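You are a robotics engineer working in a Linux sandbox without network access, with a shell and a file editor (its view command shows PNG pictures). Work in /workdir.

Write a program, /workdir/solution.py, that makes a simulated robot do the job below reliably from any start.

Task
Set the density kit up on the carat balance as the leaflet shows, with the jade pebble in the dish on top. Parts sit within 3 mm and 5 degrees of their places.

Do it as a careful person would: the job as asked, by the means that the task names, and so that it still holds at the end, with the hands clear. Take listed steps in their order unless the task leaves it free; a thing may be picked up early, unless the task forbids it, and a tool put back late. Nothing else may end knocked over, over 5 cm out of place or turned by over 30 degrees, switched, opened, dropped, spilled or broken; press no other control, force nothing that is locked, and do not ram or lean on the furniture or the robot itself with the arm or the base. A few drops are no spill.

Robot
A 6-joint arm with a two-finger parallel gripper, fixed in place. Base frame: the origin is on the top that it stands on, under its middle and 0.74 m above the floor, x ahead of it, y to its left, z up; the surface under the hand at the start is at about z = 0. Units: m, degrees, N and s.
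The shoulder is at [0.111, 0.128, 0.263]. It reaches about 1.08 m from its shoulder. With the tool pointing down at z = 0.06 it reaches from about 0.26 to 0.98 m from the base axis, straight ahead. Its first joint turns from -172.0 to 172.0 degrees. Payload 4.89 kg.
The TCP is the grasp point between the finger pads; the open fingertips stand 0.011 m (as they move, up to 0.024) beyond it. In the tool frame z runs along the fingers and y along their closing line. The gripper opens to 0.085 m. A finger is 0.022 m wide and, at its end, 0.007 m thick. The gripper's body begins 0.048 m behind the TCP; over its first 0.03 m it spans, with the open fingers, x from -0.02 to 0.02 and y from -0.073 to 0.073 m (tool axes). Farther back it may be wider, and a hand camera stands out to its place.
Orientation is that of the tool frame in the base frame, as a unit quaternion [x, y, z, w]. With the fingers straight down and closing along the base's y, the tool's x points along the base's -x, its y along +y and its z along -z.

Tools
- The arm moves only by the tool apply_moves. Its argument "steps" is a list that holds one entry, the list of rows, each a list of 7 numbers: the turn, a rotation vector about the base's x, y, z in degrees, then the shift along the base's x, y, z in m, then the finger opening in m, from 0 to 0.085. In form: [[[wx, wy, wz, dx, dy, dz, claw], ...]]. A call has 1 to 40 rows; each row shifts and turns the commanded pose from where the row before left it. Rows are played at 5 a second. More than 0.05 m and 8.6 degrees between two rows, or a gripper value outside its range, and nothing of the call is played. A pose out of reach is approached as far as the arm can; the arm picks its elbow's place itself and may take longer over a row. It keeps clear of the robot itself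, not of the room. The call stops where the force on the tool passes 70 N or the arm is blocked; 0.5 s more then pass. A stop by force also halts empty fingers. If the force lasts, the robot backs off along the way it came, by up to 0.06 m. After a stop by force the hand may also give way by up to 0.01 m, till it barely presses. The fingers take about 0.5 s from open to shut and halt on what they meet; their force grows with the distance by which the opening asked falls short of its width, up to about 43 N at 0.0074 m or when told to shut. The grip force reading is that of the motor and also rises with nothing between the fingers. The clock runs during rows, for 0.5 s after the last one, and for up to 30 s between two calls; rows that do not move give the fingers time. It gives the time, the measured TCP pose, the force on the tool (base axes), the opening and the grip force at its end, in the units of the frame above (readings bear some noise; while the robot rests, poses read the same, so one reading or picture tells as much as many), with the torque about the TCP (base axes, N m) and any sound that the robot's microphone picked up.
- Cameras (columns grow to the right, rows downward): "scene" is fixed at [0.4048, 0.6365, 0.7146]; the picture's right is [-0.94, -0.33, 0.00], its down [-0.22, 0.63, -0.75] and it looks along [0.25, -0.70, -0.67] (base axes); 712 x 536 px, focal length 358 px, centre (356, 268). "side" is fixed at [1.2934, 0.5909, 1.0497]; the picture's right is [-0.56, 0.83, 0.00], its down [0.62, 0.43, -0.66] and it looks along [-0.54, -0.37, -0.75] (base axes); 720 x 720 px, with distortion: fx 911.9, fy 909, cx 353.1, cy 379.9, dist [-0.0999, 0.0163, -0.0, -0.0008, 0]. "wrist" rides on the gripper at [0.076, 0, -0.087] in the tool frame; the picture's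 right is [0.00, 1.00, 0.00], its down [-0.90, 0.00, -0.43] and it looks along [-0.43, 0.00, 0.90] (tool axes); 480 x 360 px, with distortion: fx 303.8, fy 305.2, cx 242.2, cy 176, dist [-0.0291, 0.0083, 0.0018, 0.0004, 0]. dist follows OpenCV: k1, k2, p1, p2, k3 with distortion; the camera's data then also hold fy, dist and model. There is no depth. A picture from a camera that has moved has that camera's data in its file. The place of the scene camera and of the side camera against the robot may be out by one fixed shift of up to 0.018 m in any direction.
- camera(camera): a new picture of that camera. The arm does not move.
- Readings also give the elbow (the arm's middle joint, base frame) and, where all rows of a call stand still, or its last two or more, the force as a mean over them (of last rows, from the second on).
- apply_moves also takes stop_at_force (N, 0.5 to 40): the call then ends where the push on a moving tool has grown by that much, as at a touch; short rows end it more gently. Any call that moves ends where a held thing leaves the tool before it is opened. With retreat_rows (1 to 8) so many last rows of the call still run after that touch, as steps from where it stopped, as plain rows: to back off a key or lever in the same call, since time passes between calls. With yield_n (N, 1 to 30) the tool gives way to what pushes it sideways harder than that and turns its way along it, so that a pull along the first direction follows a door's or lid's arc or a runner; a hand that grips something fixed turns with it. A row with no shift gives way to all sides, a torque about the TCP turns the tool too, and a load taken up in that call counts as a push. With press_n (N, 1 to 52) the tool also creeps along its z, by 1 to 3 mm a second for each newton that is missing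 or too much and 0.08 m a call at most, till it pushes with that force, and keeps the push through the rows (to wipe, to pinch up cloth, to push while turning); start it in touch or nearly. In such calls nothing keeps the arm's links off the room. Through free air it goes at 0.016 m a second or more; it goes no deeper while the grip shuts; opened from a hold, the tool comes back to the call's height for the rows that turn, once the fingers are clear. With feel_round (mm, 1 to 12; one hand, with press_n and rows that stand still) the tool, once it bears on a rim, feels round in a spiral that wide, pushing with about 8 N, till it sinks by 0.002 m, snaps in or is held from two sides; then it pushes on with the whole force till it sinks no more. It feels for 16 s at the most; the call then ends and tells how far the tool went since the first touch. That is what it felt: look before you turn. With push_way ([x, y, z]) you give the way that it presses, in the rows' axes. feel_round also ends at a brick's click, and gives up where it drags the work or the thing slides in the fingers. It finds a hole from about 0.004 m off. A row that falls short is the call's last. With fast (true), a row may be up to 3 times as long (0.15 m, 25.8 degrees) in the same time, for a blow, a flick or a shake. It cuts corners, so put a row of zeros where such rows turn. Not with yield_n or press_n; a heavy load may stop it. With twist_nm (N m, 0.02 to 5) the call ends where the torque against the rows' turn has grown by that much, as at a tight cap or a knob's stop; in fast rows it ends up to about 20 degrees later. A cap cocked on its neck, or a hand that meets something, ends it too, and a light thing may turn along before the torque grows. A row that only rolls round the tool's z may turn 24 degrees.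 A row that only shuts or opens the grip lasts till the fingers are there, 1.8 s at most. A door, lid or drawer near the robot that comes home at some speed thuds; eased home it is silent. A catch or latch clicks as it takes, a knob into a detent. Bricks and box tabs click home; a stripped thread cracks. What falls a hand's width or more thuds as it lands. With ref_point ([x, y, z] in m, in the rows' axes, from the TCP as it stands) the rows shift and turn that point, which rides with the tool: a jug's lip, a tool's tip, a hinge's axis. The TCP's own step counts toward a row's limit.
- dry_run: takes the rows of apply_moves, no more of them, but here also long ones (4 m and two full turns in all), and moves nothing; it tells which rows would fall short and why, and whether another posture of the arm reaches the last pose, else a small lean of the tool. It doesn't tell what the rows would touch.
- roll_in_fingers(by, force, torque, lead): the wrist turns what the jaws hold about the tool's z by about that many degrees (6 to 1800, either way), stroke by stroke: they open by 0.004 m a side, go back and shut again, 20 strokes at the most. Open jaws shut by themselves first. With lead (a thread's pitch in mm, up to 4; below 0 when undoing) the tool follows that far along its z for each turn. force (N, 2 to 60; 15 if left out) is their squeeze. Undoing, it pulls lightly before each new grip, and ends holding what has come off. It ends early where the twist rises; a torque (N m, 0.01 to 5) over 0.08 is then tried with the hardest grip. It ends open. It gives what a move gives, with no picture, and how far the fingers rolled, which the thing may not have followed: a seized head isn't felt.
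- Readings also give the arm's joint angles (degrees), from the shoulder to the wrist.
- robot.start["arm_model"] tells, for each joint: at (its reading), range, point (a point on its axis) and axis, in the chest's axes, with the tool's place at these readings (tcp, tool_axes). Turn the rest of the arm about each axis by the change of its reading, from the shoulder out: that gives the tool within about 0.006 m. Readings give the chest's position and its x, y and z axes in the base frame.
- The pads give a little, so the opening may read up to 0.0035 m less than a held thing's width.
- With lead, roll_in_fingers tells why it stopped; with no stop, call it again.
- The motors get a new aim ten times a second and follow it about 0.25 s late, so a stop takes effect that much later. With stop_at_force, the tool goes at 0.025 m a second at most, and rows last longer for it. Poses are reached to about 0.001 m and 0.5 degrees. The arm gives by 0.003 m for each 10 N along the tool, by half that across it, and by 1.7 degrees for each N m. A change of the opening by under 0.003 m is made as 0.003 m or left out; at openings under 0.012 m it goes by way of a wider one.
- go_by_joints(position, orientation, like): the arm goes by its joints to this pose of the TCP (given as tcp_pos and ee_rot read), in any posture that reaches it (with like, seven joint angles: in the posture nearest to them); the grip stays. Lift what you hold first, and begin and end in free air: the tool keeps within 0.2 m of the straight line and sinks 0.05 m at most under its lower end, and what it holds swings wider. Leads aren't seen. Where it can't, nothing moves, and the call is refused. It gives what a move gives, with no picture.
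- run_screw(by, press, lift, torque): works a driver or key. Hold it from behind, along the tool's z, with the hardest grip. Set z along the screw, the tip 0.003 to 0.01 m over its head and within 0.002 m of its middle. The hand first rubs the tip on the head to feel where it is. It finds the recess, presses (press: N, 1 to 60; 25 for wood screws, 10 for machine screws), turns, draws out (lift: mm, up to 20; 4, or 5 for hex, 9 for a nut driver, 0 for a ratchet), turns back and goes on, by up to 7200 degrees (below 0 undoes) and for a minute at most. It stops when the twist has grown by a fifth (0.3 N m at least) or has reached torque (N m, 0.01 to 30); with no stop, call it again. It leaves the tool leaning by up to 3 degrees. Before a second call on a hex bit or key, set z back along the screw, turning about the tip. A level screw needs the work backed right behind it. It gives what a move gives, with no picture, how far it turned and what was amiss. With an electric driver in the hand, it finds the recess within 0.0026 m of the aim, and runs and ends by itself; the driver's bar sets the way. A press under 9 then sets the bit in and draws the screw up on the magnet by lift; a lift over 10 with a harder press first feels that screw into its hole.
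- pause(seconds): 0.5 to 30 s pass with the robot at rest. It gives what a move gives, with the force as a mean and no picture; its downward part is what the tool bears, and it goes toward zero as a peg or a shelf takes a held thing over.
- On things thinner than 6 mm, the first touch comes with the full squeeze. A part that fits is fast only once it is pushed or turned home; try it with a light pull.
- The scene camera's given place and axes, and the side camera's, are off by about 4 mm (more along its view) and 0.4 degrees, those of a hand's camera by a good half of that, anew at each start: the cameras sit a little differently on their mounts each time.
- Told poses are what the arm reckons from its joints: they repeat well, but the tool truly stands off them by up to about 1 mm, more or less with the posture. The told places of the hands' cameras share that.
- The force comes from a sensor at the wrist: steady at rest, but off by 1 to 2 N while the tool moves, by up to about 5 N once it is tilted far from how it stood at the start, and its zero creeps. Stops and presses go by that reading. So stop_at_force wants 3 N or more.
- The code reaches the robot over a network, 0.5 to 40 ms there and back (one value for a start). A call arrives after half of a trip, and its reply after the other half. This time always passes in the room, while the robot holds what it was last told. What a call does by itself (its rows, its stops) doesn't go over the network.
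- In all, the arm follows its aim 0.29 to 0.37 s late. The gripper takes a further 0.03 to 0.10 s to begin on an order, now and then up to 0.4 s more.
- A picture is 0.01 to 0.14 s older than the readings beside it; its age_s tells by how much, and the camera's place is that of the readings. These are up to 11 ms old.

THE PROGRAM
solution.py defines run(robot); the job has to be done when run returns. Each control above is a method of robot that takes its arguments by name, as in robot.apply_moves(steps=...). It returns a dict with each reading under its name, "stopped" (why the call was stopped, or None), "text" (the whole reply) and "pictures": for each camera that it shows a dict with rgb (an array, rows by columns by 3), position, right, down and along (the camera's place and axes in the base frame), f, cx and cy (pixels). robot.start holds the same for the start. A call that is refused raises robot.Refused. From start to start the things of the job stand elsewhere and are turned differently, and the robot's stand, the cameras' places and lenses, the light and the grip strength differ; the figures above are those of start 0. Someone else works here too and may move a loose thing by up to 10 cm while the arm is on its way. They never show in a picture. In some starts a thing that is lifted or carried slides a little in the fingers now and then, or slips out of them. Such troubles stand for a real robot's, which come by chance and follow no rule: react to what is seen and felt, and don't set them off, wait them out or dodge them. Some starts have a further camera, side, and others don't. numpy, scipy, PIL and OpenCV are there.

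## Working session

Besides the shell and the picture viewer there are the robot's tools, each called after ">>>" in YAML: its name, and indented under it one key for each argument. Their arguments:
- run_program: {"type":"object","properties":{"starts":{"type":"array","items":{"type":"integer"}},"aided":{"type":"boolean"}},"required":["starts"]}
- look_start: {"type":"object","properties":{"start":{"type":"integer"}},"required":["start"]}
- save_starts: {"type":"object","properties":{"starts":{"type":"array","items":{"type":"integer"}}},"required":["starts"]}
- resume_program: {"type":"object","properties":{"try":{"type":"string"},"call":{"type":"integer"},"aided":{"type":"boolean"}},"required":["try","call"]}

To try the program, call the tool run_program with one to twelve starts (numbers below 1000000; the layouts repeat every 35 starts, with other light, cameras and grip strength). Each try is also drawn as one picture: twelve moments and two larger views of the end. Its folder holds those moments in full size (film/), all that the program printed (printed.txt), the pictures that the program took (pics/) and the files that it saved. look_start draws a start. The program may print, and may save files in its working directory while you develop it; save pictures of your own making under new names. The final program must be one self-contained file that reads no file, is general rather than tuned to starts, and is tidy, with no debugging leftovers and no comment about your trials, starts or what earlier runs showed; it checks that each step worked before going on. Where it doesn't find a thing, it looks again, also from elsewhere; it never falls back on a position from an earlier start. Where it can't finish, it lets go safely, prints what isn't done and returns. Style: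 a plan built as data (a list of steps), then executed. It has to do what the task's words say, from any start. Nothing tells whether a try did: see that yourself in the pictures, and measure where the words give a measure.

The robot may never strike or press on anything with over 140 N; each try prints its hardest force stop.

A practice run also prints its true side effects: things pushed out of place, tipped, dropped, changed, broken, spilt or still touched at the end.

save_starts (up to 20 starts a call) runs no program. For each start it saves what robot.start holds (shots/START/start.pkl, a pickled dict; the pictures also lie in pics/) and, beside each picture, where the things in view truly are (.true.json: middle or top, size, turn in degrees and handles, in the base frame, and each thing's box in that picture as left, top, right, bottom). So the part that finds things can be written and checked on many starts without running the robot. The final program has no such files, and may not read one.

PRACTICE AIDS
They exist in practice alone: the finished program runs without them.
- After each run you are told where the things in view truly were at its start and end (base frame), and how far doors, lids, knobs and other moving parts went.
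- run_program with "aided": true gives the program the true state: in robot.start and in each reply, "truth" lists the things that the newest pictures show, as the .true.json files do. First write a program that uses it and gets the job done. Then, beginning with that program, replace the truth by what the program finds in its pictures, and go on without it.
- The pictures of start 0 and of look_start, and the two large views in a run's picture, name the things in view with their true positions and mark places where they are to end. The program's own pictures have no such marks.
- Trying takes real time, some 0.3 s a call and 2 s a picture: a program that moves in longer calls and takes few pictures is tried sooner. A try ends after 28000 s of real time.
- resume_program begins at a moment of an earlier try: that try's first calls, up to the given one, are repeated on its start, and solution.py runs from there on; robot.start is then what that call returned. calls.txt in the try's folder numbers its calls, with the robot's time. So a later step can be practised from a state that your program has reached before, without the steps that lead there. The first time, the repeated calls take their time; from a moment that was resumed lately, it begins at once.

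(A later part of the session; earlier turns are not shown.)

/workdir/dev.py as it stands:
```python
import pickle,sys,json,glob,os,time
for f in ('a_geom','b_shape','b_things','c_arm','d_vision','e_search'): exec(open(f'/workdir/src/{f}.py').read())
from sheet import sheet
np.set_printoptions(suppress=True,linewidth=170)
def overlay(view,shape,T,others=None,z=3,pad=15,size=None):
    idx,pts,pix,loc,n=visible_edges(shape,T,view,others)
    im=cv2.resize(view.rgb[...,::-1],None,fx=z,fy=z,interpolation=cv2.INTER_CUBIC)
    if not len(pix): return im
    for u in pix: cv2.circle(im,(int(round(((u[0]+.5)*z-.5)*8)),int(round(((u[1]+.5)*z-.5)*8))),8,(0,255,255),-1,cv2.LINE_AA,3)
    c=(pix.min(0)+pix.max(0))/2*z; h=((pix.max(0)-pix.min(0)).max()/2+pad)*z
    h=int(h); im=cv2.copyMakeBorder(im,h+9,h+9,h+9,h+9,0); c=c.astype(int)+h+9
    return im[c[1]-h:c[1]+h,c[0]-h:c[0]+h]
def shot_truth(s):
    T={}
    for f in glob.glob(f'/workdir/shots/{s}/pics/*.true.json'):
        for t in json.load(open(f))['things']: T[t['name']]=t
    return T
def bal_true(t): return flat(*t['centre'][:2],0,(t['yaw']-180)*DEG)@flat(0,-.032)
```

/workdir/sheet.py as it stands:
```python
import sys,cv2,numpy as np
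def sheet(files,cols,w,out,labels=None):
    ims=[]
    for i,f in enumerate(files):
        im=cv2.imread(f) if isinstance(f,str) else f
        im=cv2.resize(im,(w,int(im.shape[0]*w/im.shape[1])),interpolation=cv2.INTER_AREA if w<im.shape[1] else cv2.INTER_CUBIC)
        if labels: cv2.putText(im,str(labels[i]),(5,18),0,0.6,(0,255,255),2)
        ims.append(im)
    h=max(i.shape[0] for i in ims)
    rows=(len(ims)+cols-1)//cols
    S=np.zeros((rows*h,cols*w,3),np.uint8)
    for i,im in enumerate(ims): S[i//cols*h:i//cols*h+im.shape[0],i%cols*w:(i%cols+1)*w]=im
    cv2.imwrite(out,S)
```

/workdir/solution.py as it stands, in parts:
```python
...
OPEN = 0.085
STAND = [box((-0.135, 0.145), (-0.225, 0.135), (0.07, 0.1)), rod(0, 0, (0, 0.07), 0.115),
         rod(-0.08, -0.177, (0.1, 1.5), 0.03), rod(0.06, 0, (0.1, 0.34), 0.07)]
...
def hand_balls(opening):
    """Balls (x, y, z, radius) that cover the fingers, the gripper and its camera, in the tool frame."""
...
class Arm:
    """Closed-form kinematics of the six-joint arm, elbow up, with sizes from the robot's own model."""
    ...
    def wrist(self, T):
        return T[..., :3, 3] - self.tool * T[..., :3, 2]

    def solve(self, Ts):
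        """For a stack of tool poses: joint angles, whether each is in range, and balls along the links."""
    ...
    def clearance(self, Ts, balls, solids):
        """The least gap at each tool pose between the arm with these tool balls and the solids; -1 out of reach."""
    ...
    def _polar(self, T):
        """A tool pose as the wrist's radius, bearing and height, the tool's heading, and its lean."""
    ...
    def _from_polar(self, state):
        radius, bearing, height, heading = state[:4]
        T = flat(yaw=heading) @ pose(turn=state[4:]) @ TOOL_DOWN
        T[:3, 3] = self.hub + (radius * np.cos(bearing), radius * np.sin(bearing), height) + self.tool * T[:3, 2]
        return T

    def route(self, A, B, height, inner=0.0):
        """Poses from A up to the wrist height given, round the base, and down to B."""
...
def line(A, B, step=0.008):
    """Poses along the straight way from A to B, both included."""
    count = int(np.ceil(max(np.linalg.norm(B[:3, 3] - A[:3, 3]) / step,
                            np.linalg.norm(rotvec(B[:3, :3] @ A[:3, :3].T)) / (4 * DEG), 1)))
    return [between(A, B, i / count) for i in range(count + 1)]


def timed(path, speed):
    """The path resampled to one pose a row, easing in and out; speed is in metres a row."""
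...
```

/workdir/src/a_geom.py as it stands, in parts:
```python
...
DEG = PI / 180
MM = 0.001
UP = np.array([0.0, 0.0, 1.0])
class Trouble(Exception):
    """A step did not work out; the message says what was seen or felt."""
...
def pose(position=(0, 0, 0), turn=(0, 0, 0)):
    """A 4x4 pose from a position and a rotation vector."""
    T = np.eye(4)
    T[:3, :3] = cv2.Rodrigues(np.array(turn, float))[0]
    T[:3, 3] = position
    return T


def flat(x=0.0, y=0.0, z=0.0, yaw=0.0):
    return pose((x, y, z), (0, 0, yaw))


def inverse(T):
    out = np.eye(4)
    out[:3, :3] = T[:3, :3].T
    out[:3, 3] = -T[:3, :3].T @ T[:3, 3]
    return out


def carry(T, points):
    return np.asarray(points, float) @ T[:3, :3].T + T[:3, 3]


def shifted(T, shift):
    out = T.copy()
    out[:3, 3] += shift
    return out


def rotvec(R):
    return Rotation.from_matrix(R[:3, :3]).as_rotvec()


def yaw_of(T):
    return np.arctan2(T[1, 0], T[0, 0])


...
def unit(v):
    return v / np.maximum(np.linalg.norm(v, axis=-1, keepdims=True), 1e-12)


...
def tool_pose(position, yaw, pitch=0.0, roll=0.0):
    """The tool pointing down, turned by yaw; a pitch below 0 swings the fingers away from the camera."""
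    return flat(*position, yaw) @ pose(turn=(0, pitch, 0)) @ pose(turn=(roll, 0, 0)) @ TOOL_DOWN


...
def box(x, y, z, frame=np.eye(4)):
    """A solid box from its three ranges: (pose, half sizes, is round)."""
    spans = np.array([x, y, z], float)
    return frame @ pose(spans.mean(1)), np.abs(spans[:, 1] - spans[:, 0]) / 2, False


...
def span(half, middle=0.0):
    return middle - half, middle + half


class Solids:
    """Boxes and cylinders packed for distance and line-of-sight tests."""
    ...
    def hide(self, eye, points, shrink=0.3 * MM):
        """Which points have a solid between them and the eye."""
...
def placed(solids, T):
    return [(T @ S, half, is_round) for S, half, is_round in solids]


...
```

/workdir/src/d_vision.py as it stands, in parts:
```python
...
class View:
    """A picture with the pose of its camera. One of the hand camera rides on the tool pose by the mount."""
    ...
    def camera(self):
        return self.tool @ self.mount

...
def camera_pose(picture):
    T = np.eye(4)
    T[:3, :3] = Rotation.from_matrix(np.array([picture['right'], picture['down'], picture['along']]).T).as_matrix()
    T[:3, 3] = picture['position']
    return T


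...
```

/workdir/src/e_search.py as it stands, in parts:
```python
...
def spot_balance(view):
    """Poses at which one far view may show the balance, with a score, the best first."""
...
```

View /workdir/v/a.png

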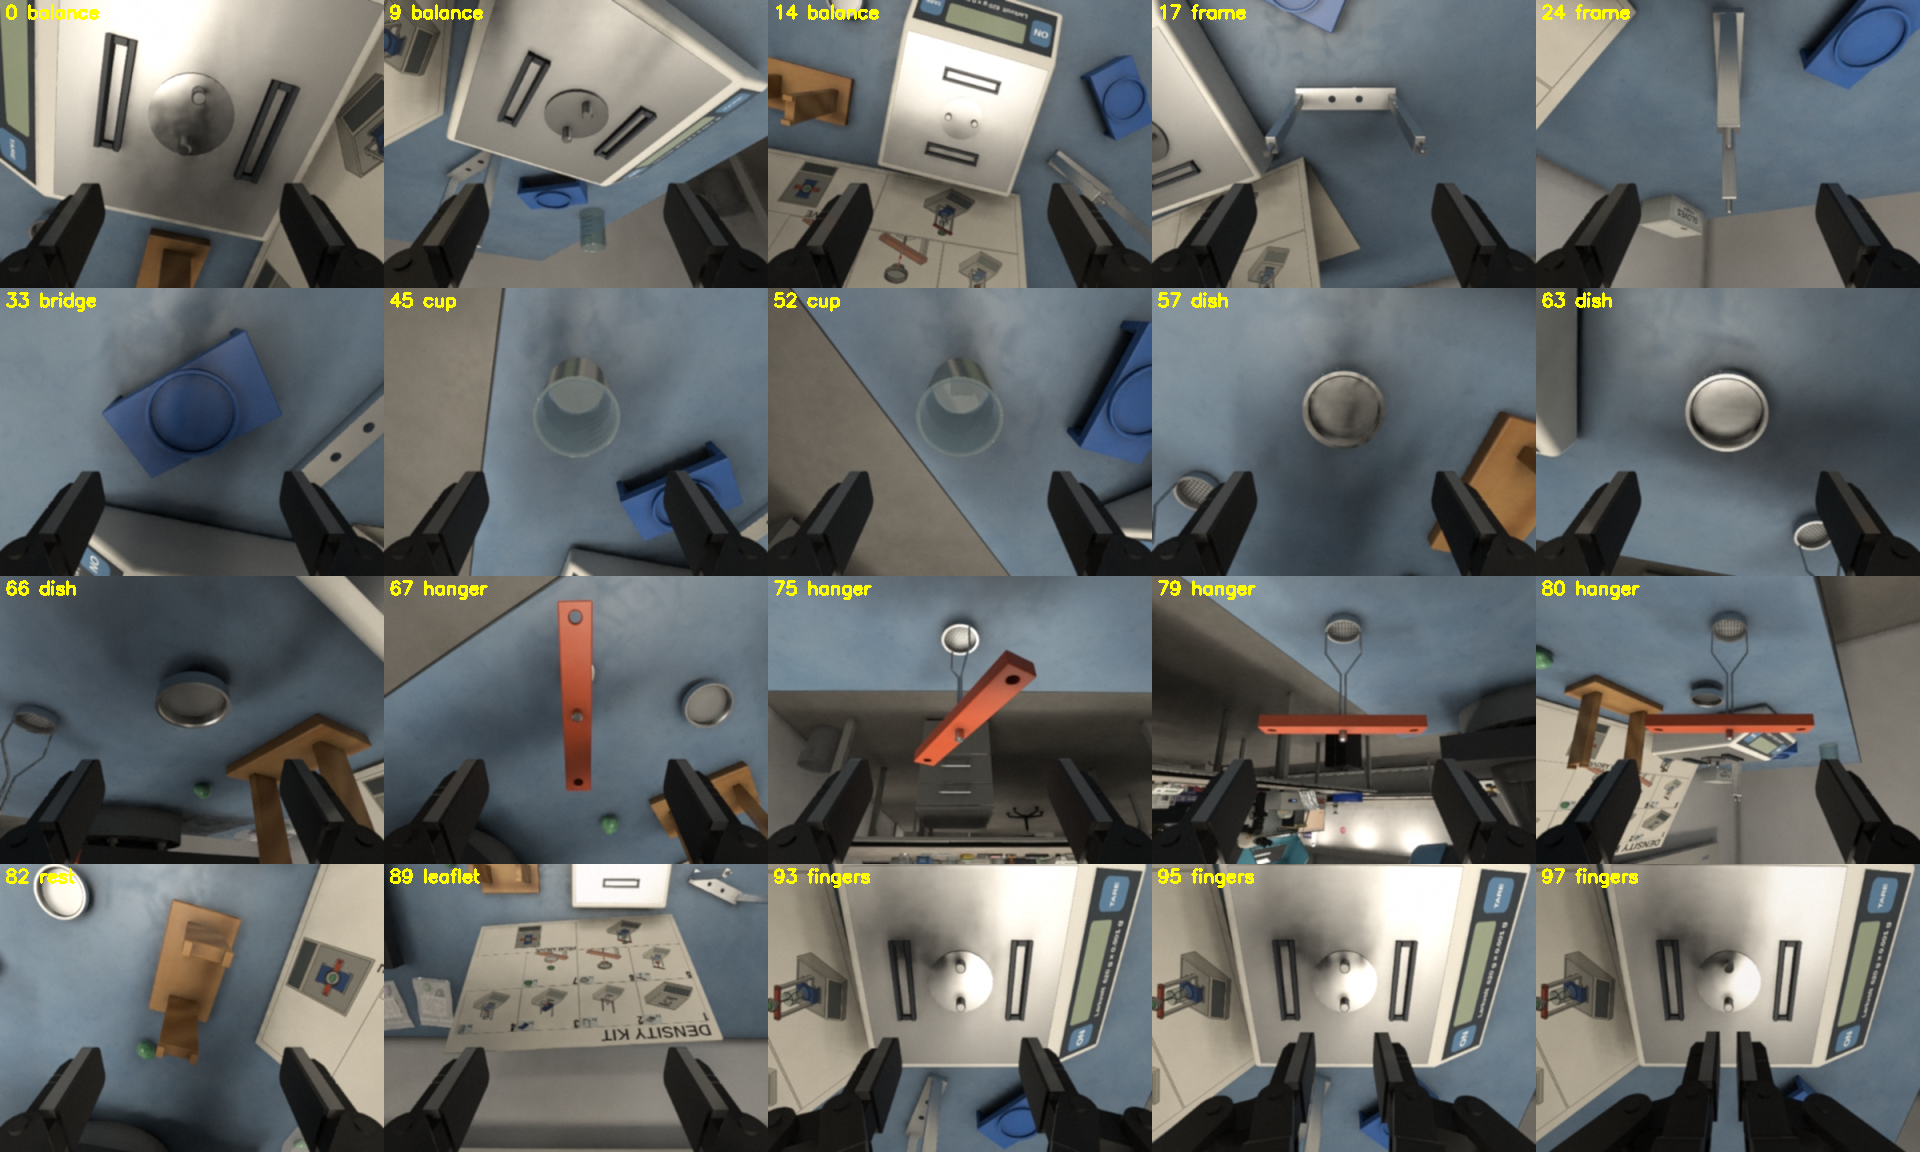

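```bash
cd /workdir && cat > src/f_rig.py <<'E'


# ---------------------------------------------------------------- moving and looking

TABLE = box(span(2), span(2), (-0.1, 0))
TRAVEL, CARRY, NEAR, CREEP = 0.04, 0.025, 0.005, 0.0006


def told_pose(reply):
    return pose(reply['tcp_pos'], Rotation.from_quat(reply['ee_rot']).as_rotvec())


def apart(A, B):
    """The distance and the angle between two poses."""
    return np.linalg.norm(A[:3, 3] - B[:3, 3]), np.linalg.norm(rotvec(A[:3, :3] @ B[:3, :3].T))


class Rig:
    """The robot, with what it knows of the things round it. Speeds are in metres a row."""

    def __init__(self, robot):
        self.robot, self.arm = robot, Arm(robot.start)
        self.tool, self.width, self.claw = told_pose(robot.start), robot.start['gripper_width'], OPEN
        self.told_mount = inverse(self.tool) @ camera_pose(robot.start['pictures']['wrist'])
        self.mount = self.told_mount.copy()
        self.room, self.unseen, self.places = [TABLE, *STAND], [], {}
        self.held, self.in_hand = None, np.eye(4)

    def things(self, without=(), opaque=False):
        return [solid for name, T in self.places.items() if name not in without
                for solid in placed(SHAPES[name].blockers if opaque else SHAPES[name].solids, T)]

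    def obstacles(self, without=()):
        return Solids(self.room + self.unseen + self.things(without))

    def blockers(self, without=()):
        load = placed(SHAPES[self.held].blockers, self.tool @ self.in_hand) if self.held not in (None, *without) else []
        return Solids(STAND + load + self.things(without, opaque=True))

    def balls(self):
        hand = hand_balls(np.clip(self.width, 0, OPEN))
        return np.vstack([hand, moved_balls(SHAPES[self.held].balls, self.in_hand)]) if self.held else hand

    def play(self, poses, rest=2, **options):
        """Sends one row a pose, then rows that stand still. True if nothing stopped them."""
        chain = [self.tool, *poses]
        rows = [[*rotvec(B[:3, :3] @ A[:3, :3].T) / DEG, *(B[:3, 3] - A[:3, 3]), self.claw] for A, B in zip(chain, chain[1:])]
        rows += [[0] * 6 + [self.claw]] * rest
        for part in np.array_split(np.array(rows, float), 1 + (len(rows) - 1) // 40):
            reply = self.robot.apply_moves(steps=[part.tolist()], **options)
            self.tool, self.width = told_pose(reply), reply['gripper_width']
            self.reply = reply
            if reply['stopped']:
                return False
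        return True

    def follow(self, path, speed, **options):
        if not self.play(timed(path, speed), **options) or apart(self.tool, path[-1])[0] > 0.008:
            raise Trouble(f"the arm stopped short of its aim ({self.reply['stopped']})")

    def move(self, B, speed=NEAR, **options):
        self.follow(line(self.tool, B), speed, **options)

    def grip(self, opening):
        self.claw = float(np.clip(opening, 0, OPEN))
        self.play([], rest=5)

    def way(self, A, B, balls, solids, margin=0.022):
        """The lowest path from A to B that keeps the margin from the solids, but for its two ends; else None."""
        ends = self.arm.clearance([A, B], balls, solids)
        lowest = min(self.arm.wrist(A)[2], self.arm.wrist(B)[2])
        for inner, height in itertools.product((0.0, 0.4), [None, *np.arange(lowest, 0.85, 0.02)]):
            path = line(A, B) if height is None else self.arm.route(A, B, height, inner)
            stack = np.array(path)
            wanted = np.minimum.reduce([np.full(len(path), margin)] + [
                gap - MM + 0.1 * np.linalg.norm(stack[:, :3, 3] - end[:3, 3], axis=1) for gap, end in zip(ends, (A, B))])
            roll = self.arm.solve(stack)[0][:, [0, 5]]
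            if len(path) > 1 and np.abs(np.diff(roll, axis=0)).max() < 30 * DEG and all(
                    (self.arm.clearance(stack[first::4], balls, solids) >= wanted[first::4]).all()
                    for first in (2, 0, 1, 3) if first < len(path)):
                return path
        return None

    def go(self, B):
        path = self.way(self.tool, B, self.balls(), self.obstacles())
        if path is None:
            raise Trouble('no free way was found for the arm')
        self.follow(path, CARRY if self.held else TRAVEL)

    def look(self):
        picture = self.robot.camera(camera='wrist')['pictures']['wrist']
        self.tool[:3, :3] = (camera_pose(picture) @ inverse(self.told_mount))[:3, :3]
        return View(picture, self.tool.copy(), self.mount, np.clip(self.width, 0, OPEN))

    def look_round(self, points, distance, count, without=(), taken=()):
        """Views of the points from so many sides, clear of the things in between and unlike those taken."""
        points = np.atleast_2d(points)
        target = points.mean(0)
        gaze = self.mount[:3, :3] @ unit(np.array([0, -0.08, 1]))
        poses = []
        for yaw, pitch, far in itertools.product(np.arange(12) * 30 * DEG, (0, 15 * DEG, -15 * DEG), (1, 1.25, 1.6)):
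            T = tool_pose((0, 0, 0), yaw, pitch)
            poses.append((shifted(T, target - T[:3, :3] @ (far * distance * gaze + self.mount[:3, 3])), far, pitch))
        stack = np.array([T for T, _, _ in poses])
        eyes = (stack @ self.mount)[:, :3, 3]
        blockers, rolls = self.blockers(without), self.arm.solve(stack)[0][:, 5]
        merit = np.array([-3 * blockers.hide(eye, points).mean() - 1.5 * (far - 1) - 0.5 * abs(pitch)
                          for eye, (_, far, pitch) in zip(eyes, poses)])
        merit[self.arm.clearance(stack, self.balls(), self.obstacles()) < 0.02] = -np.inf
        views = []
        while len(views) < count and np.isfinite(merit).any():
            unlike = [np.linalg.norm(unit(eyes - target) - unit(view.eye - target), axis=1) for view in (*taken, *views)]
            turn = np.abs(rolls - self.arm.solve(self.tool[None])[0][0, 5])
            best = np.argmax(merit - 0.15 * turn + 2 * np.min([np.full(len(eyes), 0.6), *unlike], 0))
            merit[best] = -np.inf
            path = self.way(self.tool, stack[best], self.balls(), self.obstacles())
            if path is not None:
                self.follow(path, CARRY if self.held else TRAVEL)
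                views.append(self.look())
        return views
E
python - <<'E'
s=open('/workdir/src/a_geom.py').read()
if 'moved_balls' not in s:
    s+='''

def moved_balls(balls, T):
    return np.c_[carry(T, balls[:, :3]), balls[:, 3]]
'''
open('/workdir/src/a_geom.py','w').write(s)
E
cat > src/x_survey.py <<'E'


import pickle, time
def run(robot):
    rig=Rig(robot)
    scene=View(robot.start['pictures']['scene'])
    score,T=spot_balance(scene)[0]
    print('score',score)
    if score<0.3:
        st=rig.arm._polar(rig.tool); st[0]=min(st[0],0.35); st[2]+=0.15
        rig.move(rig.arm._from_polar(st),TRAVEL)
        scene=View(robot.camera(camera='scene')['pictures']['scene'])
        score,T=spot_balance(scene)[0]
        print('score',score)
    T=flat(*T[:2,3],0,yaw_of(T))
    rig.places[BALANCE]=T
    rig.room.append(box(span(2),(-1,-0.41),(0,2),T))
    rig.unseen=[box(span(2),(-0.41,-0.05),(0,0.27),T), box(span(2),(-0.05,0.3),(0,0.16),T)]
    if rig.tool[2,3]<0.33: rig.move(shifted(rig.tool,UP*(0.33-rig.tool[2,3])),TRAVEL)
    views=[]
    spots=[carry(T,(u,0.02,0.03)) for u in (-0.3,0,0.3)]
    if np.linalg.norm(spots[0]-rig.tool[:3,3])>np.linalg.norm(spots[2]-rig.tool[:3,3]): spots.reverse()
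    for p in spots:
        t0=time.process_time()
        views+=rig.look_round(p,0.42,3,without=(BALANCE,))
        print(len(views),time.process_time()-t0)
    for v in views+[scene]: v.light=None
    pickle.dump(dict(T=T,views=[vars(v) for v in views],scene=vars(scene),start={k:v for k,v in robot.start.items() if k!='pictures'}),open('survey.pkl','wb'))
E
cat > build.sh <<'E'
#!/bin/bash
cd /workdir/src && cat [a-w]_*.py "$@" > ../solution.py
E
chmod +x build.sh; ./build.sh x_survey.py; python -c "import solution"
python - <<'E'
from dev import *
exec(open('src/f_rig.py').read())
for s in (0,1,2,8,13,20,30):
    d=pickle.load(open(f'shots/{s}/start.pkl','rb'))
    m=inverse(told_pose(d))@camera_pose(d['pictures']['wrist']); X=inverse(MOUNT)@m
    print(s,(X[:3,3]*1000).round(2),(rotvec(X)/DEG).round(2),d['ee_rot'],d['pictures']['wrist']['right'], d['pictures']['wrist']['position'],d['pictures']['wrist']['dist'])
E
```

```text
0 [-0.8   0.71 -0.55] [-0.02  0.09  0.07] [0.0, 1.0, 0.0, 0.0] [0.0004 1.     0.0019] [ 0.4759 -0.05    0.4149] [-0.0291  0.0083  0.0018  0.0004  0.    ]
1 [ 1.2   0.13 -0.27] [-0.    0.05 -0.08] [0.0, 1.0, 0.0, 0.0] [-0.0017  1.      0.0002] [ 0.3228 -0.3313  0.4484] [-0.0291  0.0083  0.0018  0.0004  0.    ]
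2 [ 0.7   0.04 -0.31] [ 0.01 -0.04 -0.02] [0.0, 1.0, 0.0, 0.0] [ 0.      1.     -0.0007] [0.3803 0.387  0.4382] [-0.0291  0.0083  0.0018  0.0004  0.    ]
8 [ 0.55  0.04 -0.09] [-0.01  0.01 -0.02] [0.001, 1.0, 0.0, 0.0] [0.0017 1.     0.    ] [ 0.1828 -0.5867  0.4018] [-0.0291  0.0083  0.0018  0.0004  0.    ]
13 [-0.75 -0.14 -0.46] [-0.02  0.01  0.01] [0.001, 1.0, 0.0, 0.001] [0.0021 1.     0.0003] [ 0.3643 -0.1733  0.4097] [-0.0291  0.0083  0.0018  0.0004  0.    ]
20 [ 0.65 -1.13 -0.65] [ 0.01 -0.05 -0.  ] [-0.001, 1.0, 0.0, 0.0] [-0.0017  1.     -0.0007] [ 0.312  -0.3224  0.4111] [-0.0291  0.0083  0.0018  0.0004  0.    ]
30 [ 0.7  -0.1  -0.77] [-0.02 -0.11  0.06] [0.0, 1.0, 0.0, 0.001] [ 0.0018  1.     -0.0012] [ 0.3535 -0.1235  0.4007] [-0.0291  0.0083  0.0018  0.0004  0.    ]
```

>>> run_program:
  starts: [1,3,13]

```text
start 1: the program ran to its end; ended at 38 s after 18 calls; force stops 0; side effects: none; picture: runs/007_start1/film.png
truly, at the start (base frame, m): weighing frame middle [0.841, -0.093, 0.072], turned 178.0 degrees; beaker bridge middle [0.782, 0.017, 0.018], turned 73.0 degrees; density cup middle [0.918, 0.003, 0.035], turned -14.0 degrees; basket hanger middle [0.423, 0.123, 0.053], turned -25.0 degrees; weighing dish middle [0.404, 0.031, 0.011], turned 42.0 degrees; jade pebble middle [0.309, 0.104, 0.008], turned 177.0 degrees; leaflet middle [0.697, -0.316, 0.133], turned 177.0 degrees; hanger rest middle [0.38, -0.095, 0.056], turned 180.0 degrees; sample bag middle [0.155, -0.387, 0.01], turned 174.0 degrees
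truly, at the end (base frame, m): weighing frame middle [0.841, -0.093, 0.072], turned 178.0 degrees; beaker bridge middle [0.782, 0.017, 0.018], turned 73.0 degrees; density cup middle [0.918, 0.003, 0.035], turned -14.0 degrees; basket hanger middle [0.423, 0.123, 0.053], turned -25.0 degrees; weighing dish middle [0.404, 0.031, 0.011], turned 42.0 degrees; jade pebble middle [0.309, 0.104, 0.008], turned 177.0 degrees; carat balance middle [0.6, -0.033, 0.04], turned 180.0 degrees; leaflet middle [0.697, -0.316, 0.133], turned 177.0 degrees
score 0.5016958035989142
3 0.11892301700000019
6 0.12825160000000002
9 0.11362053300000019

start 3: the program ran to its end; ended at 42 s after 20 calls; force stops 0; side effects: none; picture: runs/007_start3/film.png
truly, at the start (base frame, m): weighing frame middle [0.783, -0.136, 0.072], turned -177.0 degrees; beaker bridge middle [0.82, 0.02, 0.018], turned 43.0 degrees; density cup middle [0.964, -0.176, 0.035], turned 126.0 degrees; basket hanger middle [0.414, -0.169, 0.053], turned 116.0 degrees; weighing dish middle [0.448, 0.027, 0.011], turned 87.0 degrees; jade pebble middle [0.433, 0.107, 0.008], turned 174.0 degrees; hanger rest middle [0.371, -0.084, 0.056], turned 171.0 degrees; carat balance middle [0.6, -0.033, 0.04], turned 180.0 degrees
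truly, at the end (base frame, m): weighing frame middle [0.783, -0.136, 0.072], turned -177.0 degrees; beaker bridge middle [0.82, 0.02, 0.018], turned 43.0 degrees; density cup middle [0.964, -0.176, 0.035], turned 126.0 degrees; basket hanger middle [0.414, -0.169, 0.053], turned 116.0 degrees; weighing dish middle [0.448, 0.027, 0.011], turned 87.0 degrees; jade pebble middle [0.433, 0.107, 0.008], turned 174.0 degrees; carat balance middle [0.6, -0.033, 0.04], turned 180.0 degrees
score 0.1572447167821038
score 0.6098693809058483
3 0.1054715909999997
6 0.11911195500000016
9 0.10579006700000004

start 13: the program ran to its end; ended at 39 s after 19 calls; force stops 0; side effects: none; picture: runs/007_start13/film.png
truly, at the start (base frame, m): weighing frame middle [0.825, -0.062, 0.072], turned 167.0 degrees; beaker bridge middle [0.778, 0.023, 0.018], turned 108.0 degrees; density cup middle [0.932, 0.117, 0.035], turned 163.0 degrees; basket hanger middle [0.223, -0.183, 0.012], turned -101.0 degrees; weighing dish middle [0.416, 0.107, 0.011], turned 109.0 degrees; jade pebble middle [0.392, -0.027, 0.008], turned -140.0 degrees; hanger rest middle [0.386, -0.217, 0.056], turned 172.0 degrees; carat balance middle [0.6, -0.033, 0.04], turned 180.0 degrees; leaflet middle [0.686, -0.364, 0.133], turned -175.0 degrees
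truly, at the end (base frame, m): weighing frame middle [0.825, -0.062, 0.072], turned 167.0 degrees; beaker bridge middle [0.778, 0.023, 0.018], turned 108.0 degrees; density cup middle [0.932, 0.117, 0.035], turned 163.0 degrees; basket hanger middle [0.223, -0.183, 0.012], turned -101.0 degrees; weighing dish middle [0.416, 0.107, 0.011], turned 109.0 degrees; jade pebble middle [0.392, -0.027, 0.008], turned -140.0 degrees; carat balance middle [0.6, -0.033, 0.04], turned 180.0 degrees; leaflet middle [0.686, -0.364, 0.133], turned -175.0 degrees
score 0.45759708821836165
3 0.11623711399999959
6 0.12019009499999989
9 0.11493359400000003
```

```bash
cd /workdir && python - <<'E'
from dev import *
O=pickle.load(open('runs/006_start0/out.pkl','rb'))
D=np.array([np.r_[(X:=inverse(MOUNT)@inverse(o['tool'])@camera_pose(o['pic']))[:3,3]*1000,rotvec(X)/DEG] for o in O])
print(D.mean(0).round(2),D.std(0).round(2))
# base-frame differences
B=np.array([(camera_pose(o['pic'])[:3,3]-(o['tool']@MOUNT)[:3,3])*1000 for o in O])
print(B.mean(0).round(2),B.std(0).round(2))
for o,d,b in list(zip(O,D,B))[:20]+list(zip(O,D,B))[-6:]: print(o['yaw'],o['pitch'],d.round(2),b.round(2),o['pic']['age_s'])
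E
```

```text
[-0.07  0.24 -0.22  0.01  0.02 -0.  ] [0.69 0.57 0.41 0.07 0.06 0.05]
[ 0.36 -0.86  0.34] [0.19 0.15 0.17]
-165 0 [ 0.85 -0.06 -0.4   0.04 -0.01 -0.04] [ 0.44 -0.77  0.33] 0.101
-120 0 [ 0.71  0.83 -0.15  0.11  0.04  0.04] [ 0.28 -0.95  0.49] 0.119
-75 0 [-0.19  0.84  0.09  0.07  0.08 -0.02] [ 0.02 -0.81  0.29] 0.113
-30 0 [-0.62  0.84  0.1  -0.01  0.04 -0.03] [ 0.38 -0.94  0.27] 0.097
15 0 [-0.79 -0.02 -0.12 -0.07  0.01 -0.03] [ 0.14 -0.78  0.1 ] 0.125
60 0 [-0.6  -0.49 -0.58 -0.07  0.07  0.02] [ 0.16 -0.9   0.32] 0.109
105 0 [ 0.11 -0.5  -0.77 -0.01 -0.14  0.06] [ 0.1  -0.78  0.48] 0.126
150 0 [ 0.51 -0.42 -0.55 -0.05 -0.04 -0.09] [ 0.28 -0.74  0.31] 0.121
90 -25 [-0.08 -0.59 -0.56 -0.1  -0.11 -0.02] [ 0.08 -0.81 -0.09] 0.115
30 -25 [-1.04  0.41 -0.55 -0.05  0.11  0.03] [ 0.38 -0.99  0.67] 0.109
-30 -25 [-0.6   0.49  0.31 -0.03  0.05  0.05] [ 0.17 -0.79  0.18] 0.127
-90 -25 [ 0.44  0.98  0.58  0.15 -0.    0.  ] [ 0.45 -1.07  0.39] 0.111
-150 -25 [ 0.82  0.43 -0.44  0.05 -0.03 -0.01] [ 0.47 -0.67  0.62] 0.106
-165 10 [ 1.08  0.13 -0.44  0.05 -0.04 -0.09] [ 0.27 -1.05  0.46] 0.123
-75 10 [ 0.05  0.61  0.11  0.01  0.05 -0.01] [ 0.21 -0.58  0.06] 0.118
15 10 [-1.17  0.25 -0.29 -0.06  0.06 -0.04] [ 0.45 -1.09  0.34] 0.102
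105 10 [-0.2  -0.93 -0.67 -0.02 -0.05 -0.1 ] [ 0.47 -0.99  0.39] 0.12
-111 0 [ 0.56  0.43 -0.06  0.09  0.11  0.01] [ 0.4  -0.54  0.24] 0.126
-66 0 [0.06 1.17 0.01 0.03 0.04 0.01] [ 0.48 -0.95  0.5 ] 0.11
-21 0 [-0.86  0.47 -0.19 -0.05  0.01  0.07] [ 0.01 -0.93  0.37] 0.104
0 0 [-0.65  0.57 -0.39 -0.01  0.09  0.02] [ 0.35 -0.65  0.6 ] 0.126
0 0 [-0.8   0.52 -0.3  -0.02  0.06  0.08] [ 0.35 -0.8   0.5 ] 0.109
0 0 [-0.8   0.43 -0.35 -0.02  0.06  0.08] [ 0.25 -0.8   0.5 ] 0.103
0 0 [-0.8   0.43 -0.35 -0.02  0.06  0.08] [ 0.25 -0.8   0.5 ] 0.121
0 0 [-0.8   0.43 -0.35 -0.02  0.06  0.08] [ 0.25 -0.8   0.5 ] 0.115
0 0 [-0.7   0.48 -0.44 -0.02  0.06  0.08] [ 0.25 -0.7   0.6 ] 0.099
```

>>> run_program:
  starts: [0,2,4,5,6,42,8,9,10,11,12,14]

```text
start 0: the program ran to its end; ended at 40 s after 19 calls; force stops 0; side effects: none; picture: runs/008_start0/film.png
truly, at the start (base frame, m): weighing frame middle [0.807, -0.066, 0.072], turned 159.0 degrees; beaker bridge middle [0.806, 0.062, 0.018], turned -136.0 degrees; density cup middle [0.878, 0.182, 0.035], turned -30.0 degrees; basket hanger middle [0.324, 0.176, 0.053], turned 61.0 degrees; weighing dish middle [0.419, 0.089, 0.011], turned 36.0 degrees; jade pebble middle [0.26, -0.017, 0.008], turned -126.0 degrees; leaflet middle [0.522, -0.23, 0.133], turned -176.0 degrees; carat balance middle [0.6, 0.017, 0.04], turned 180.0 degrees; hanger rest middle [0.38, -0.045, 0.056], turned 180.0 degrees
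truly, at the end (base frame, m): weighing frame middle [0.807, -0.066, 0.072], turned 159.0 degrees; beaker bridge middle [0.806, 0.062, 0.018], turned -136.0 degrees; density cup middle [0.878, 0.182, 0.035], turned -30.0 degrees; basket hanger middle [0.324, 0.176, 0.053], turned 61.0 degrees; weighing dish middle [0.419, 0.089, 0.011], turned 36.0 degrees; jade pebble middle [0.26, -0.017, 0.008], turned -126.0 degrees; carat balance middle [0.6, 0.017, 0.04], turned 180.0 degrees; leaflet middle [0.522, -0.23, 0.133], turned -176.0 degrees
score 0.6128565085584203
3 0.12292127100000005
6 0.13338180200000016
9 0.13679098199999995

start 2: the program ran to its end; ended at 41 s after 18 calls; force stops 0; side effects: none; picture: runs/008_start2/film.png
truly, at the start (base frame, m): weighing frame middle [0.692, -0.012, 0.072], turned -141.0 degrees; beaker bridge middle [0.894, -0.199, 0.018], turned 93.0 degrees; density cup middle [0.789, -0.059, 0.035], turned -84.0 degrees; basket hanger middle [0.282, 0.098, 0.053], turned -89.0 degrees; weighing dish middle [0.367, 0.158, 0.011], turned 4.0 degrees; jade pebble middle [0.265, 0.125, 0.008], turned -142.0 degrees
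truly, at the end (base frame, m): weighing frame middle [0.692, -0.012, 0.072], turned -141.0 degrees; beaker bridge middle [0.894, -0.199, 0.018], turned 93.0 degrees; density cup middle [0.789, -0.059, 0.035], turned -84.0 degrees; basket hanger middle [0.282, 0.098, 0.053], turned -89.0 degrees; weighing dish middle [0.367, 0.158, 0.011], turned 4.0 degrees; jade pebble middle [0.265, 0.125, 0.008], turned -142.0 degrees; carat balance middle [0.5, -0.033, 0.04], turned 180.0 degrees; glove box middle [1.07, -0.405, 0.03], turned -176.0 degrees; leaflet middle [0.413, -0.279, 0.133], turned -180.0 degrees
score 0.6022526000937485
3 0.1250496299999999
6 0.27455676500000026
9 0.13403208700000002

start 4: the program ran to its end; ended at 41 s after 19 calls; force stops 0; side effects: none; picture: runs/008_start4/film.png
truly, at the start (base frame, m): weighing frame middle [0.845, -0.087, 0.072], turned -167.0 degrees; beaker bridge middle [0.785, 0.01, 0.018], turned 109.0 degrees; density cup middle [0.894, 0.11, 0.035], turned -98.0 degrees; basket hanger middle [0.326, -0.18, 0.053], turned -20.0 degrees; weighing dish middle [0.31, 0.127, 0.011], turned -142.0 degrees; jade pebble middle [0.352, 0.034, 0.008], turned -127.0 degrees; carat balance middle [0.6, -0.033, 0.04], turned 180.0 degrees
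truly, at the end (base frame, m): weighing frame middle [0.845, -0.087, 0.072], turned -167.0 degrees; beaker bridge middle [0.785, 0.01, 0.018], turned 109.0 degrees; density cup middle [0.894, 0.11, 0.035], turned -98.0 degrees; basket hanger middle [0.326, -0.18, 0.053], turned -20.0 degrees; weighing dish middle [0.31, 0.127, 0.011], turned -142.0 degrees; jade pebble middle [0.352, 0.034, 0.008], turned -127.0 degrees; carat balance middle [0.6, -0.033, 0.04], turned 180.0 degrees
score 0.37818309126820004
3 0.11735706599999984
6 0.1492865750000001
9 0.11001545899999998

start 5: the program ran to its end; ended at 39 s after 19 calls; force stops 0; side effects: none; picture: runs/008_start5/film.png
truly, at the start (base frame, m): weighing frame middle [0.799, 0.071, 0.072], turned 175.0 degrees; beaker bridge middle [0.943, 0.084, 0.018], turned -127.0 degrees; density cup middle [0.811, -0.049, 0.035], turned 87.0 degrees; basket hanger middle [0.428, -0.127, 0.053], turned 164.0 degrees; weighing dish middle [0.655, 0.203, 0.011], turned -104.0 degrees; jade pebble middle [0.279, -0.048, 0.008], turned -117.0 degrees; carat balance middle [0.6, 0.017, 0.04], turned 180.0 degrees; hanger rest middle [0.38, -0.045, 0.056], turned 180.0 degrees
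truly, at the end (base frame, m): weighing frame middle [0.799, 0.071, 0.072], turned 175.0 degrees; beaker bridge middle [0.943, 0.084, 0.018], turned -127.0 degrees; density cup middle [0.811, -0.049, 0.035], turned 87.0 degrees; basket hanger middle [0.428, -0.127, 0.053], turned 164.0 degrees; weighing dish middle [0.655, 0.203, 0.011], turned -104.0 degrees; jade pebble middle [0.279, -0.048, 0.008], turned -117.0 degrees; carat balance middle [0.6, 0.017, 0.04], turned 180.0 degrees; leaflet middle [0.54, -0.32, 0.133], turned -178.0 degrees
score 0.597373110297997
3 0.14216558599999995
6 0.1535852040000001
9 0.13307298899999997

start 6: the program ran to its end; ended at 41 s after 19 calls; force stops 0; side effects: none; picture: runs/008_start6/film.png
truly, at the start (base frame, m): weighing frame middle [0.788, -0.056, 0.072], turned -161.0 degrees; beaker bridge middle [0.799, 0.11, 0.018], turned -123.0 degrees; density cup middle [0.927, 0.106, 0.035], turned 57.0 degrees; basket hanger middle [0.386, -0.011, 0.053], turned -163.0 degrees; weighing dish middle [0.431, 0.024, 0.011], turned 7.0 degrees; jade pebble middle [0.314, 0.189, 0.008], turned -171.0 degrees; hanger rest middle [0.39, -0.075, 0.056], turned 178.0 degrees; sample bag middle [0.155, -0.337, 0.01], turned 174.0 degrees; leaflet middle [0.676, -0.277, 0.133], turned -180.0 degrees
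truly, at the end (base frame, m): weighing frame middle [0.788, -0.056, 0.072], turned -161.0 degrees; beaker bridge middle [0.799, 0.11, 0.018], turned -123.0 degrees; density cup middle [0.927, 0.106, 0.035], turned 57.0 degrees; basket hanger middle [0.386, -0.011, 0.053], turned -163.0 degrees; weighing dish middle [0.431, 0.024, 0.011], turned 7.0 degrees; jade pebble middle [0.314, 0.189, 0.008], turned -171.0 degrees; carat balance middle [0.6, 0.017, 0.04], turned 180.0 degrees; leaflet middle [0.676, -0.277, 0.133], turned -180.0 degrees
score 0.6245577811411807
3 0.12568829900000011
6 0.12997174900000008
9 0.10971762699999976

start 42: the program ran to its end; ended at 37 s after 18 calls; force stops 0; side effects: none; picture: runs/008_start42/film.png
truly, at the start (base frame, m): weighing frame middle [0.637, -0.544, 0.072], turned 139.0 degrees; beaker bridge middle [0.572, -0.61, 0.018], turned -155.0 degrees; density cup middle [0.739, -0.451, 0.035], turned 156.0 degrees; basket hanger middle [0.238, -0.15, 0.053], turned 42.0 degrees; weighing dish middle [0.647, -0.225, 0.011], turned 11.0 degrees; jade pebble middle [0.241, -0.085, 0.008], turned -161.0 degrees; leaflet middle [0.253, -0.505, 0.133], turned 124.0 degrees; hanger rest middle [0.285, -0.232, 0.056], turned 168.0 degrees; carat balance middle [0.507, -0.341, 0.04], turned 135.0 degrees
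truly, at the end (base frame, m): weighing frame middle [0.637, -0.544, 0.072], turned 139.0 degrees; beaker bridge middle [0.572, -0.61, 0.018], turned -155.0 degrees; density cup middle [0.739, -0.451, 0.035], turned 156.0 degrees; basket hanger middle [0.238, -0.15, 0.053], turned 42.0 degrees; weighing dish middle [0.647, -0.225, 0.011], turned 11.0 degrees; jade pebble middle [0.241, -0.085, 0.008], turned -161.0 degrees; carat balance middle [0.507, -0.341, 0.04], turned 135.0 degrees; leaflet middle [0.253, -0.505, 0.133], turned 124.0 degrees
score 0.6164731574111977
3 0.12086855699999965
6 0.12381273299999984
9 0.10529545099999993

start 8: the program ran to its end; ended at 43 s after 19 calls; force stops 0; side effects: none; picture: runs/008_start8/film.png
truly, at the start (base frame, m): weighing frame middle [0.214, -0.808, 0.072], turned 97.0 degrees; beaker bridge middle [0.01, -0.911, 0.018], turned -87.0 degrees; density cup middle [0.126, -0.89, 0.035], turned 170.0 degrees; basket hanger middle [0.141, -0.425, 0.053], turned -176.0 degrees; weighing dish middle [0.336, -0.241, 0.011], turned 5.0 degrees; jade pebble middle [0.356, -0.355, 0.008], turned 157.0 degrees; carat balance middle [0.167, -0.55, 0.04], turned 90.0 degrees; hanger rest middle [0.105, -0.33, 0.056], turned 90.0 degrees; leaflet middle [-0.119, -0.492, 0.133], turned 92.0 degrees
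truly, at the end (base frame, m): weighing frame middle [0.214, -0.808, 0.072], turned 97.0 degrees; beaker bridge middle [0.01, -0.911, 0.018], turned -87.0 degrees; density cup middle [0.126, -0.89, 0.035], turned 170.0 degrees; basket hanger middle [0.141, -0.425, 0.053], turned -176.0 degrees; weighing dish middle [0.336, -0.241, 0.011], turned 5.0 degrees; jade pebble middle [0.356, -0.355, 0.008], turned 157.0 degrees; hanger rest middle [0.105, -0.33, 0.056], turned 90.0 degrees; leaflet middle [-0.119, -0.492, 0.133], turned 92.0 degrees; sample bag middle [-0.187, -0.105, 0.01], turned 84.0 degrees
score 0.7620296303441139
3 0.1292868399999998
6 0.12909400900000012
9 0.126186444

start 9: the program ran to its end; ended at 39 s after 19 calls; force stops 0; side effects: none; picture: runs/008_start9/film.png
truly, at the start (base frame, m): weighing frame middle [0.785, 0.002, 0.072], turned 179.0 degrees; beaker bridge middle [0.99, 0.166, 0.018], turned 47.0 degrees; density cup middle [0.729, 0.199, 0.035], turned -19.0 degrees; basket hanger middle [0.508, 0.233, 0.053], turned 171.0 degrees; weighing dish middle [0.362, 0.128, 0.011], turned 96.0 degrees; jade pebble middle [0.275, 0.118, 0.008], turned -177.0 degrees; carat balance middle [0.55, 0.067, 0.04], turned 180.0 degrees
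truly, at the end (base frame, m): weighing frame middle [0.785, 0.002, 0.072], turned 179.0 degrees; beaker bridge middle [0.99, 0.166, 0.018], turned 47.0 degrees; density cup middle [0.729, 0.199, 0.035], turned -19.0 degrees; basket hanger middle [0.508, 0.233, 0.053], turned 171.0 degrees; weighing dish middle [0.362, 0.128, 0.011], turned 96.0 degrees; jade pebble middle [0.275, 0.118, 0.008], turned -177.0 degrees; carat balance middle [0.55, 0.067, 0.04], turned 180.0 degrees; glove box middle [1.12, -0.305, 0.03], turned -176.0 degrees
score 0.558631266823753
3 0.12447543900000024
6 0.130489866
9 0.1343386910000004

start 10: the program ran to its end; ended at 38 s after 19 calls; force stops 0; side effects: none; picture: runs/008_start10/film.png
truly, at the start (base frame, m): weighing frame middle [0.717, -0.082, 0.072], turned -169.0 degrees; beaker bridge middle [0.668, 0.21, 0.018], turned 43.0 degrees; density cup middle [0.805, 0.232, 0.035], turned 69.0 degrees; basket hanger middle [0.28, 0.22, 0.053], turned 146.0 degrees; weighing dish middle [0.22, 0.239, 0.011], turned -73.0 degrees; jade pebble middle [0.269, 0.188, 0.008], turned -115.0 degrees; carat balance middle [0.5, 0.067, 0.04], turned 180.0 degrees; hanger rest middle [0.28, 0.005, 0.056], turned 180.0 degrees
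truly, at the end (base frame, m): weighing frame middle [0.717, -0.082, 0.072], turned -169.0 degrees; beaker bridge middle [0.668, 0.21, 0.018], turned 43.0 degrees; density cup middle [0.805, 0.232, 0.035], turned 69.0 degrees; basket hanger middle [0.28, 0.22, 0.053], turned 146.0 degrees; weighing dish middle [0.22, 0.239, 0.011], turned -73.0 degrees; jade pebble middle [0.269, 0.188, 0.008], turned -115.0 degrees; carat balance middle [0.5, 0.067, 0.04], turned 180.0 degrees; glove box middle [1.07, -0.305, 0.03], turned -176.0 degrees
score 0.46414831834190406
3 0.24879052299999982
6 0.11331780700000005
9 0.11442808299999996

start 11: the program ran to its end; ended at 40 s after 18 calls; force stops 0; side effects: none; picture: runs/008_start11/film.png
truly, at the start (base frame, m): weighing frame middle [0.777, -0.056, 0.072], turned 150.0 degrees; beaker bridge middle [0.73, 0.084, 0.018], turned 144.0 degrees; density cup middle [0.775, -0.23, 0.035], turned -77.0 degrees; basket hanger middle [0.342, -0.233, 0.053], turned -153.0 degrees; weighing dish middle [0.459, 0.09, 0.011], turned 38.0 degrees; jade pebble middle [0.294, -0.006, 0.008], turned -150.0 degrees; carat balance middle [0.55, -0.083, 0.04], turned 180.0 degrees; hanger rest middle [0.33, -0.145, 0.056], turned 180.0 degrees
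truly, at the end (base frame, m): weighing frame middle [0.777, -0.056, 0.072], turned 150.0 degrees; beaker bridge middle [0.73, 0.084, 0.018], turned 144.0 degrees; density cup middle [0.775, -0.23, 0.035], turned -77.0 degrees; basket hanger middle [0.342, -0.233, 0.053], turned -153.0 degrees; weighing dish middle [0.459, 0.09, 0.011], turned 38.0 degrees; jade pebble middle [0.294, -0.006, 0.008], turned -150.0 degrees
score 0.5633598254186049
3 0.12304829399999972
6 0.13917509500000014
9 0.16694619300000024

start 12: the program ran to its end; ended at 37 s after 19 calls; force stops 0; side effects: none; picture: runs/008_start12/film.png
truly, at the start (base frame, m): weighing frame middle [0.731, -0.031, 0.072], turned -159.0 degrees; beaker bridge middle [0.762, 0.095, 0.018], turned 157.0 degrees; density cup middle [0.885, 0.146, 0.035], turned -91.0 degrees; basket hanger middle [0.261, 0.113, 0.053], turned -104.0 degrees; weighing dish middle [0.539, 0.202, 0.011], turned 95.0 degrees; jade pebble middle [0.203, 0.145, 0.008], turned -116.0 degrees; leaflet middle [0.672, -0.28, 0.133], turned -174.0 degrees; carat balance middle [0.55, 0.017, 0.04], turned 180.0 degrees; hanger rest middle [0.337, 0.071, 0.056], turned -147.0 degrees; sample bag middle [0.105, -0.337, 0.01], turned 174.0 degrees
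truly, at the end (base frame, m): weighing frame middle [0.731, -0.031, 0.072], turned -159.0 degrees; beaker bridge middle [0.762, 0.095, 0.018], turned 157.0 degrees; density cup middle [0.885, 0.146, 0.035], turned -91.0 degrees; basket hanger middle [0.261, 0.113, 0.053], turned -104.0 degrees; weighing dish middle [0.539, 0.202, 0.011], turned 95.0 degrees; jade pebble middle [0.203, 0.145, 0.008], turned -116.0 degrees; leaflet middle [0.672, -0.28, 0.133], turned -174.0 degrees
score 0.5592179575148145
3 0.11314851899999967
6 0.11813687999999978
9 0.11649060799999988

start 14: the program ran to its end; ended at 40 s after 19 calls; force stops 0; side effects: none; picture: runs/008_start14/film.png
truly, at the start (base frame, m): weighing frame middle [0.785, -0.053, 0.072], turned 148.0 degrees; beaker bridge middle [0.722, 0.063, 0.018], turned 7.0 degrees; density cup middle [0.94, 0.184, 0.035], turned -172.0 degrees; basket hanger middle [0.325, -0.108, 0.012], turned -178.0 degrees; weighing dish middle [0.389, 0.195, 0.011], turned 12.0 degrees; jade pebble middle [0.281, 0.16, 0.008], turned -168.0 degrees; carat balance middle [0.55, 0.017, 0.04], turned 180.0 degrees; hanger rest middle [0.293, 0.004, 0.056], turned -176.0 degrees; leaflet middle [0.661, -0.254, 0.133], turned -180.0 degrees
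truly, at the end (base frame, m): weighing frame middle [0.785, -0.053, 0.072], turned 148.0 degrees; beaker bridge middle [0.722, 0.063, 0.018], turned 7.0 degrees; density cup middle [0.94, 0.184, 0.035], turned -172.0 degrees; basket hanger middle [0.325, -0.108, 0.012], turned -178.0 degrees; weighing dish middle [0.389, 0.195, 0.011], turned 12.0 degrees; jade pebble middle [0.281, 0.16, 0.008], turned -168.0 degrees
score 0.3859706193616524
3 0.10528883000000011
6 0.116836626
9 0.13186954399999973
```

```bash
cd /workdir
python - <<'E'
s=open('/workdir/dev.py').read()
s=s.replace("for f in ('a_geom','b_shape','b_things','c_arm','d_vision','e_search'): exec(open(f'/workdir/src/{f}.py').read())","for f in sorted(glob.glob('/workdir/src/[a-w]_*.py')): exec(compile(open(f).read(),f,'exec'))")
s+='''
def revive(d,mount=None):
    v=View.__new__(View); v.__dict__.update(d)
    v.light=cv2.GaussianBlur((v.rgb.astype(np.float32)/255)**2.2,(0,0),0.7)
    if mount is not None: v.mount=mount
    return v
def load_survey(s):
    f=sorted(glob.glob(f'/workdir/runs/*_start{s}/survey.pkl'))[-1]
    d=pickle.load(open(f,'rb')); m=d['views'][0]['mount'].copy()
    d['views']=[revive(v,m) for v in d['views']]; d['scene']=revive(d['scene']); d['mount']=m
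    return d
def bgr(v): return np.ascontiguousarray(v.rgb[...,::-1])
'''
open('/workdir/dev.py','w').write(s)
E
python - <<'E'
from dev import *
ims=[];lab=[]
for s in (13,14):
    d=load_survey(s); ims+=[bgr(v) for v in d['views']]+[bgr(d['scene'])]; lab+=[f'{s}.{i}' for i in range(10)]
sheet(ims,5,384,'v/a.png',lab)
E
```

```text
(no output)
```

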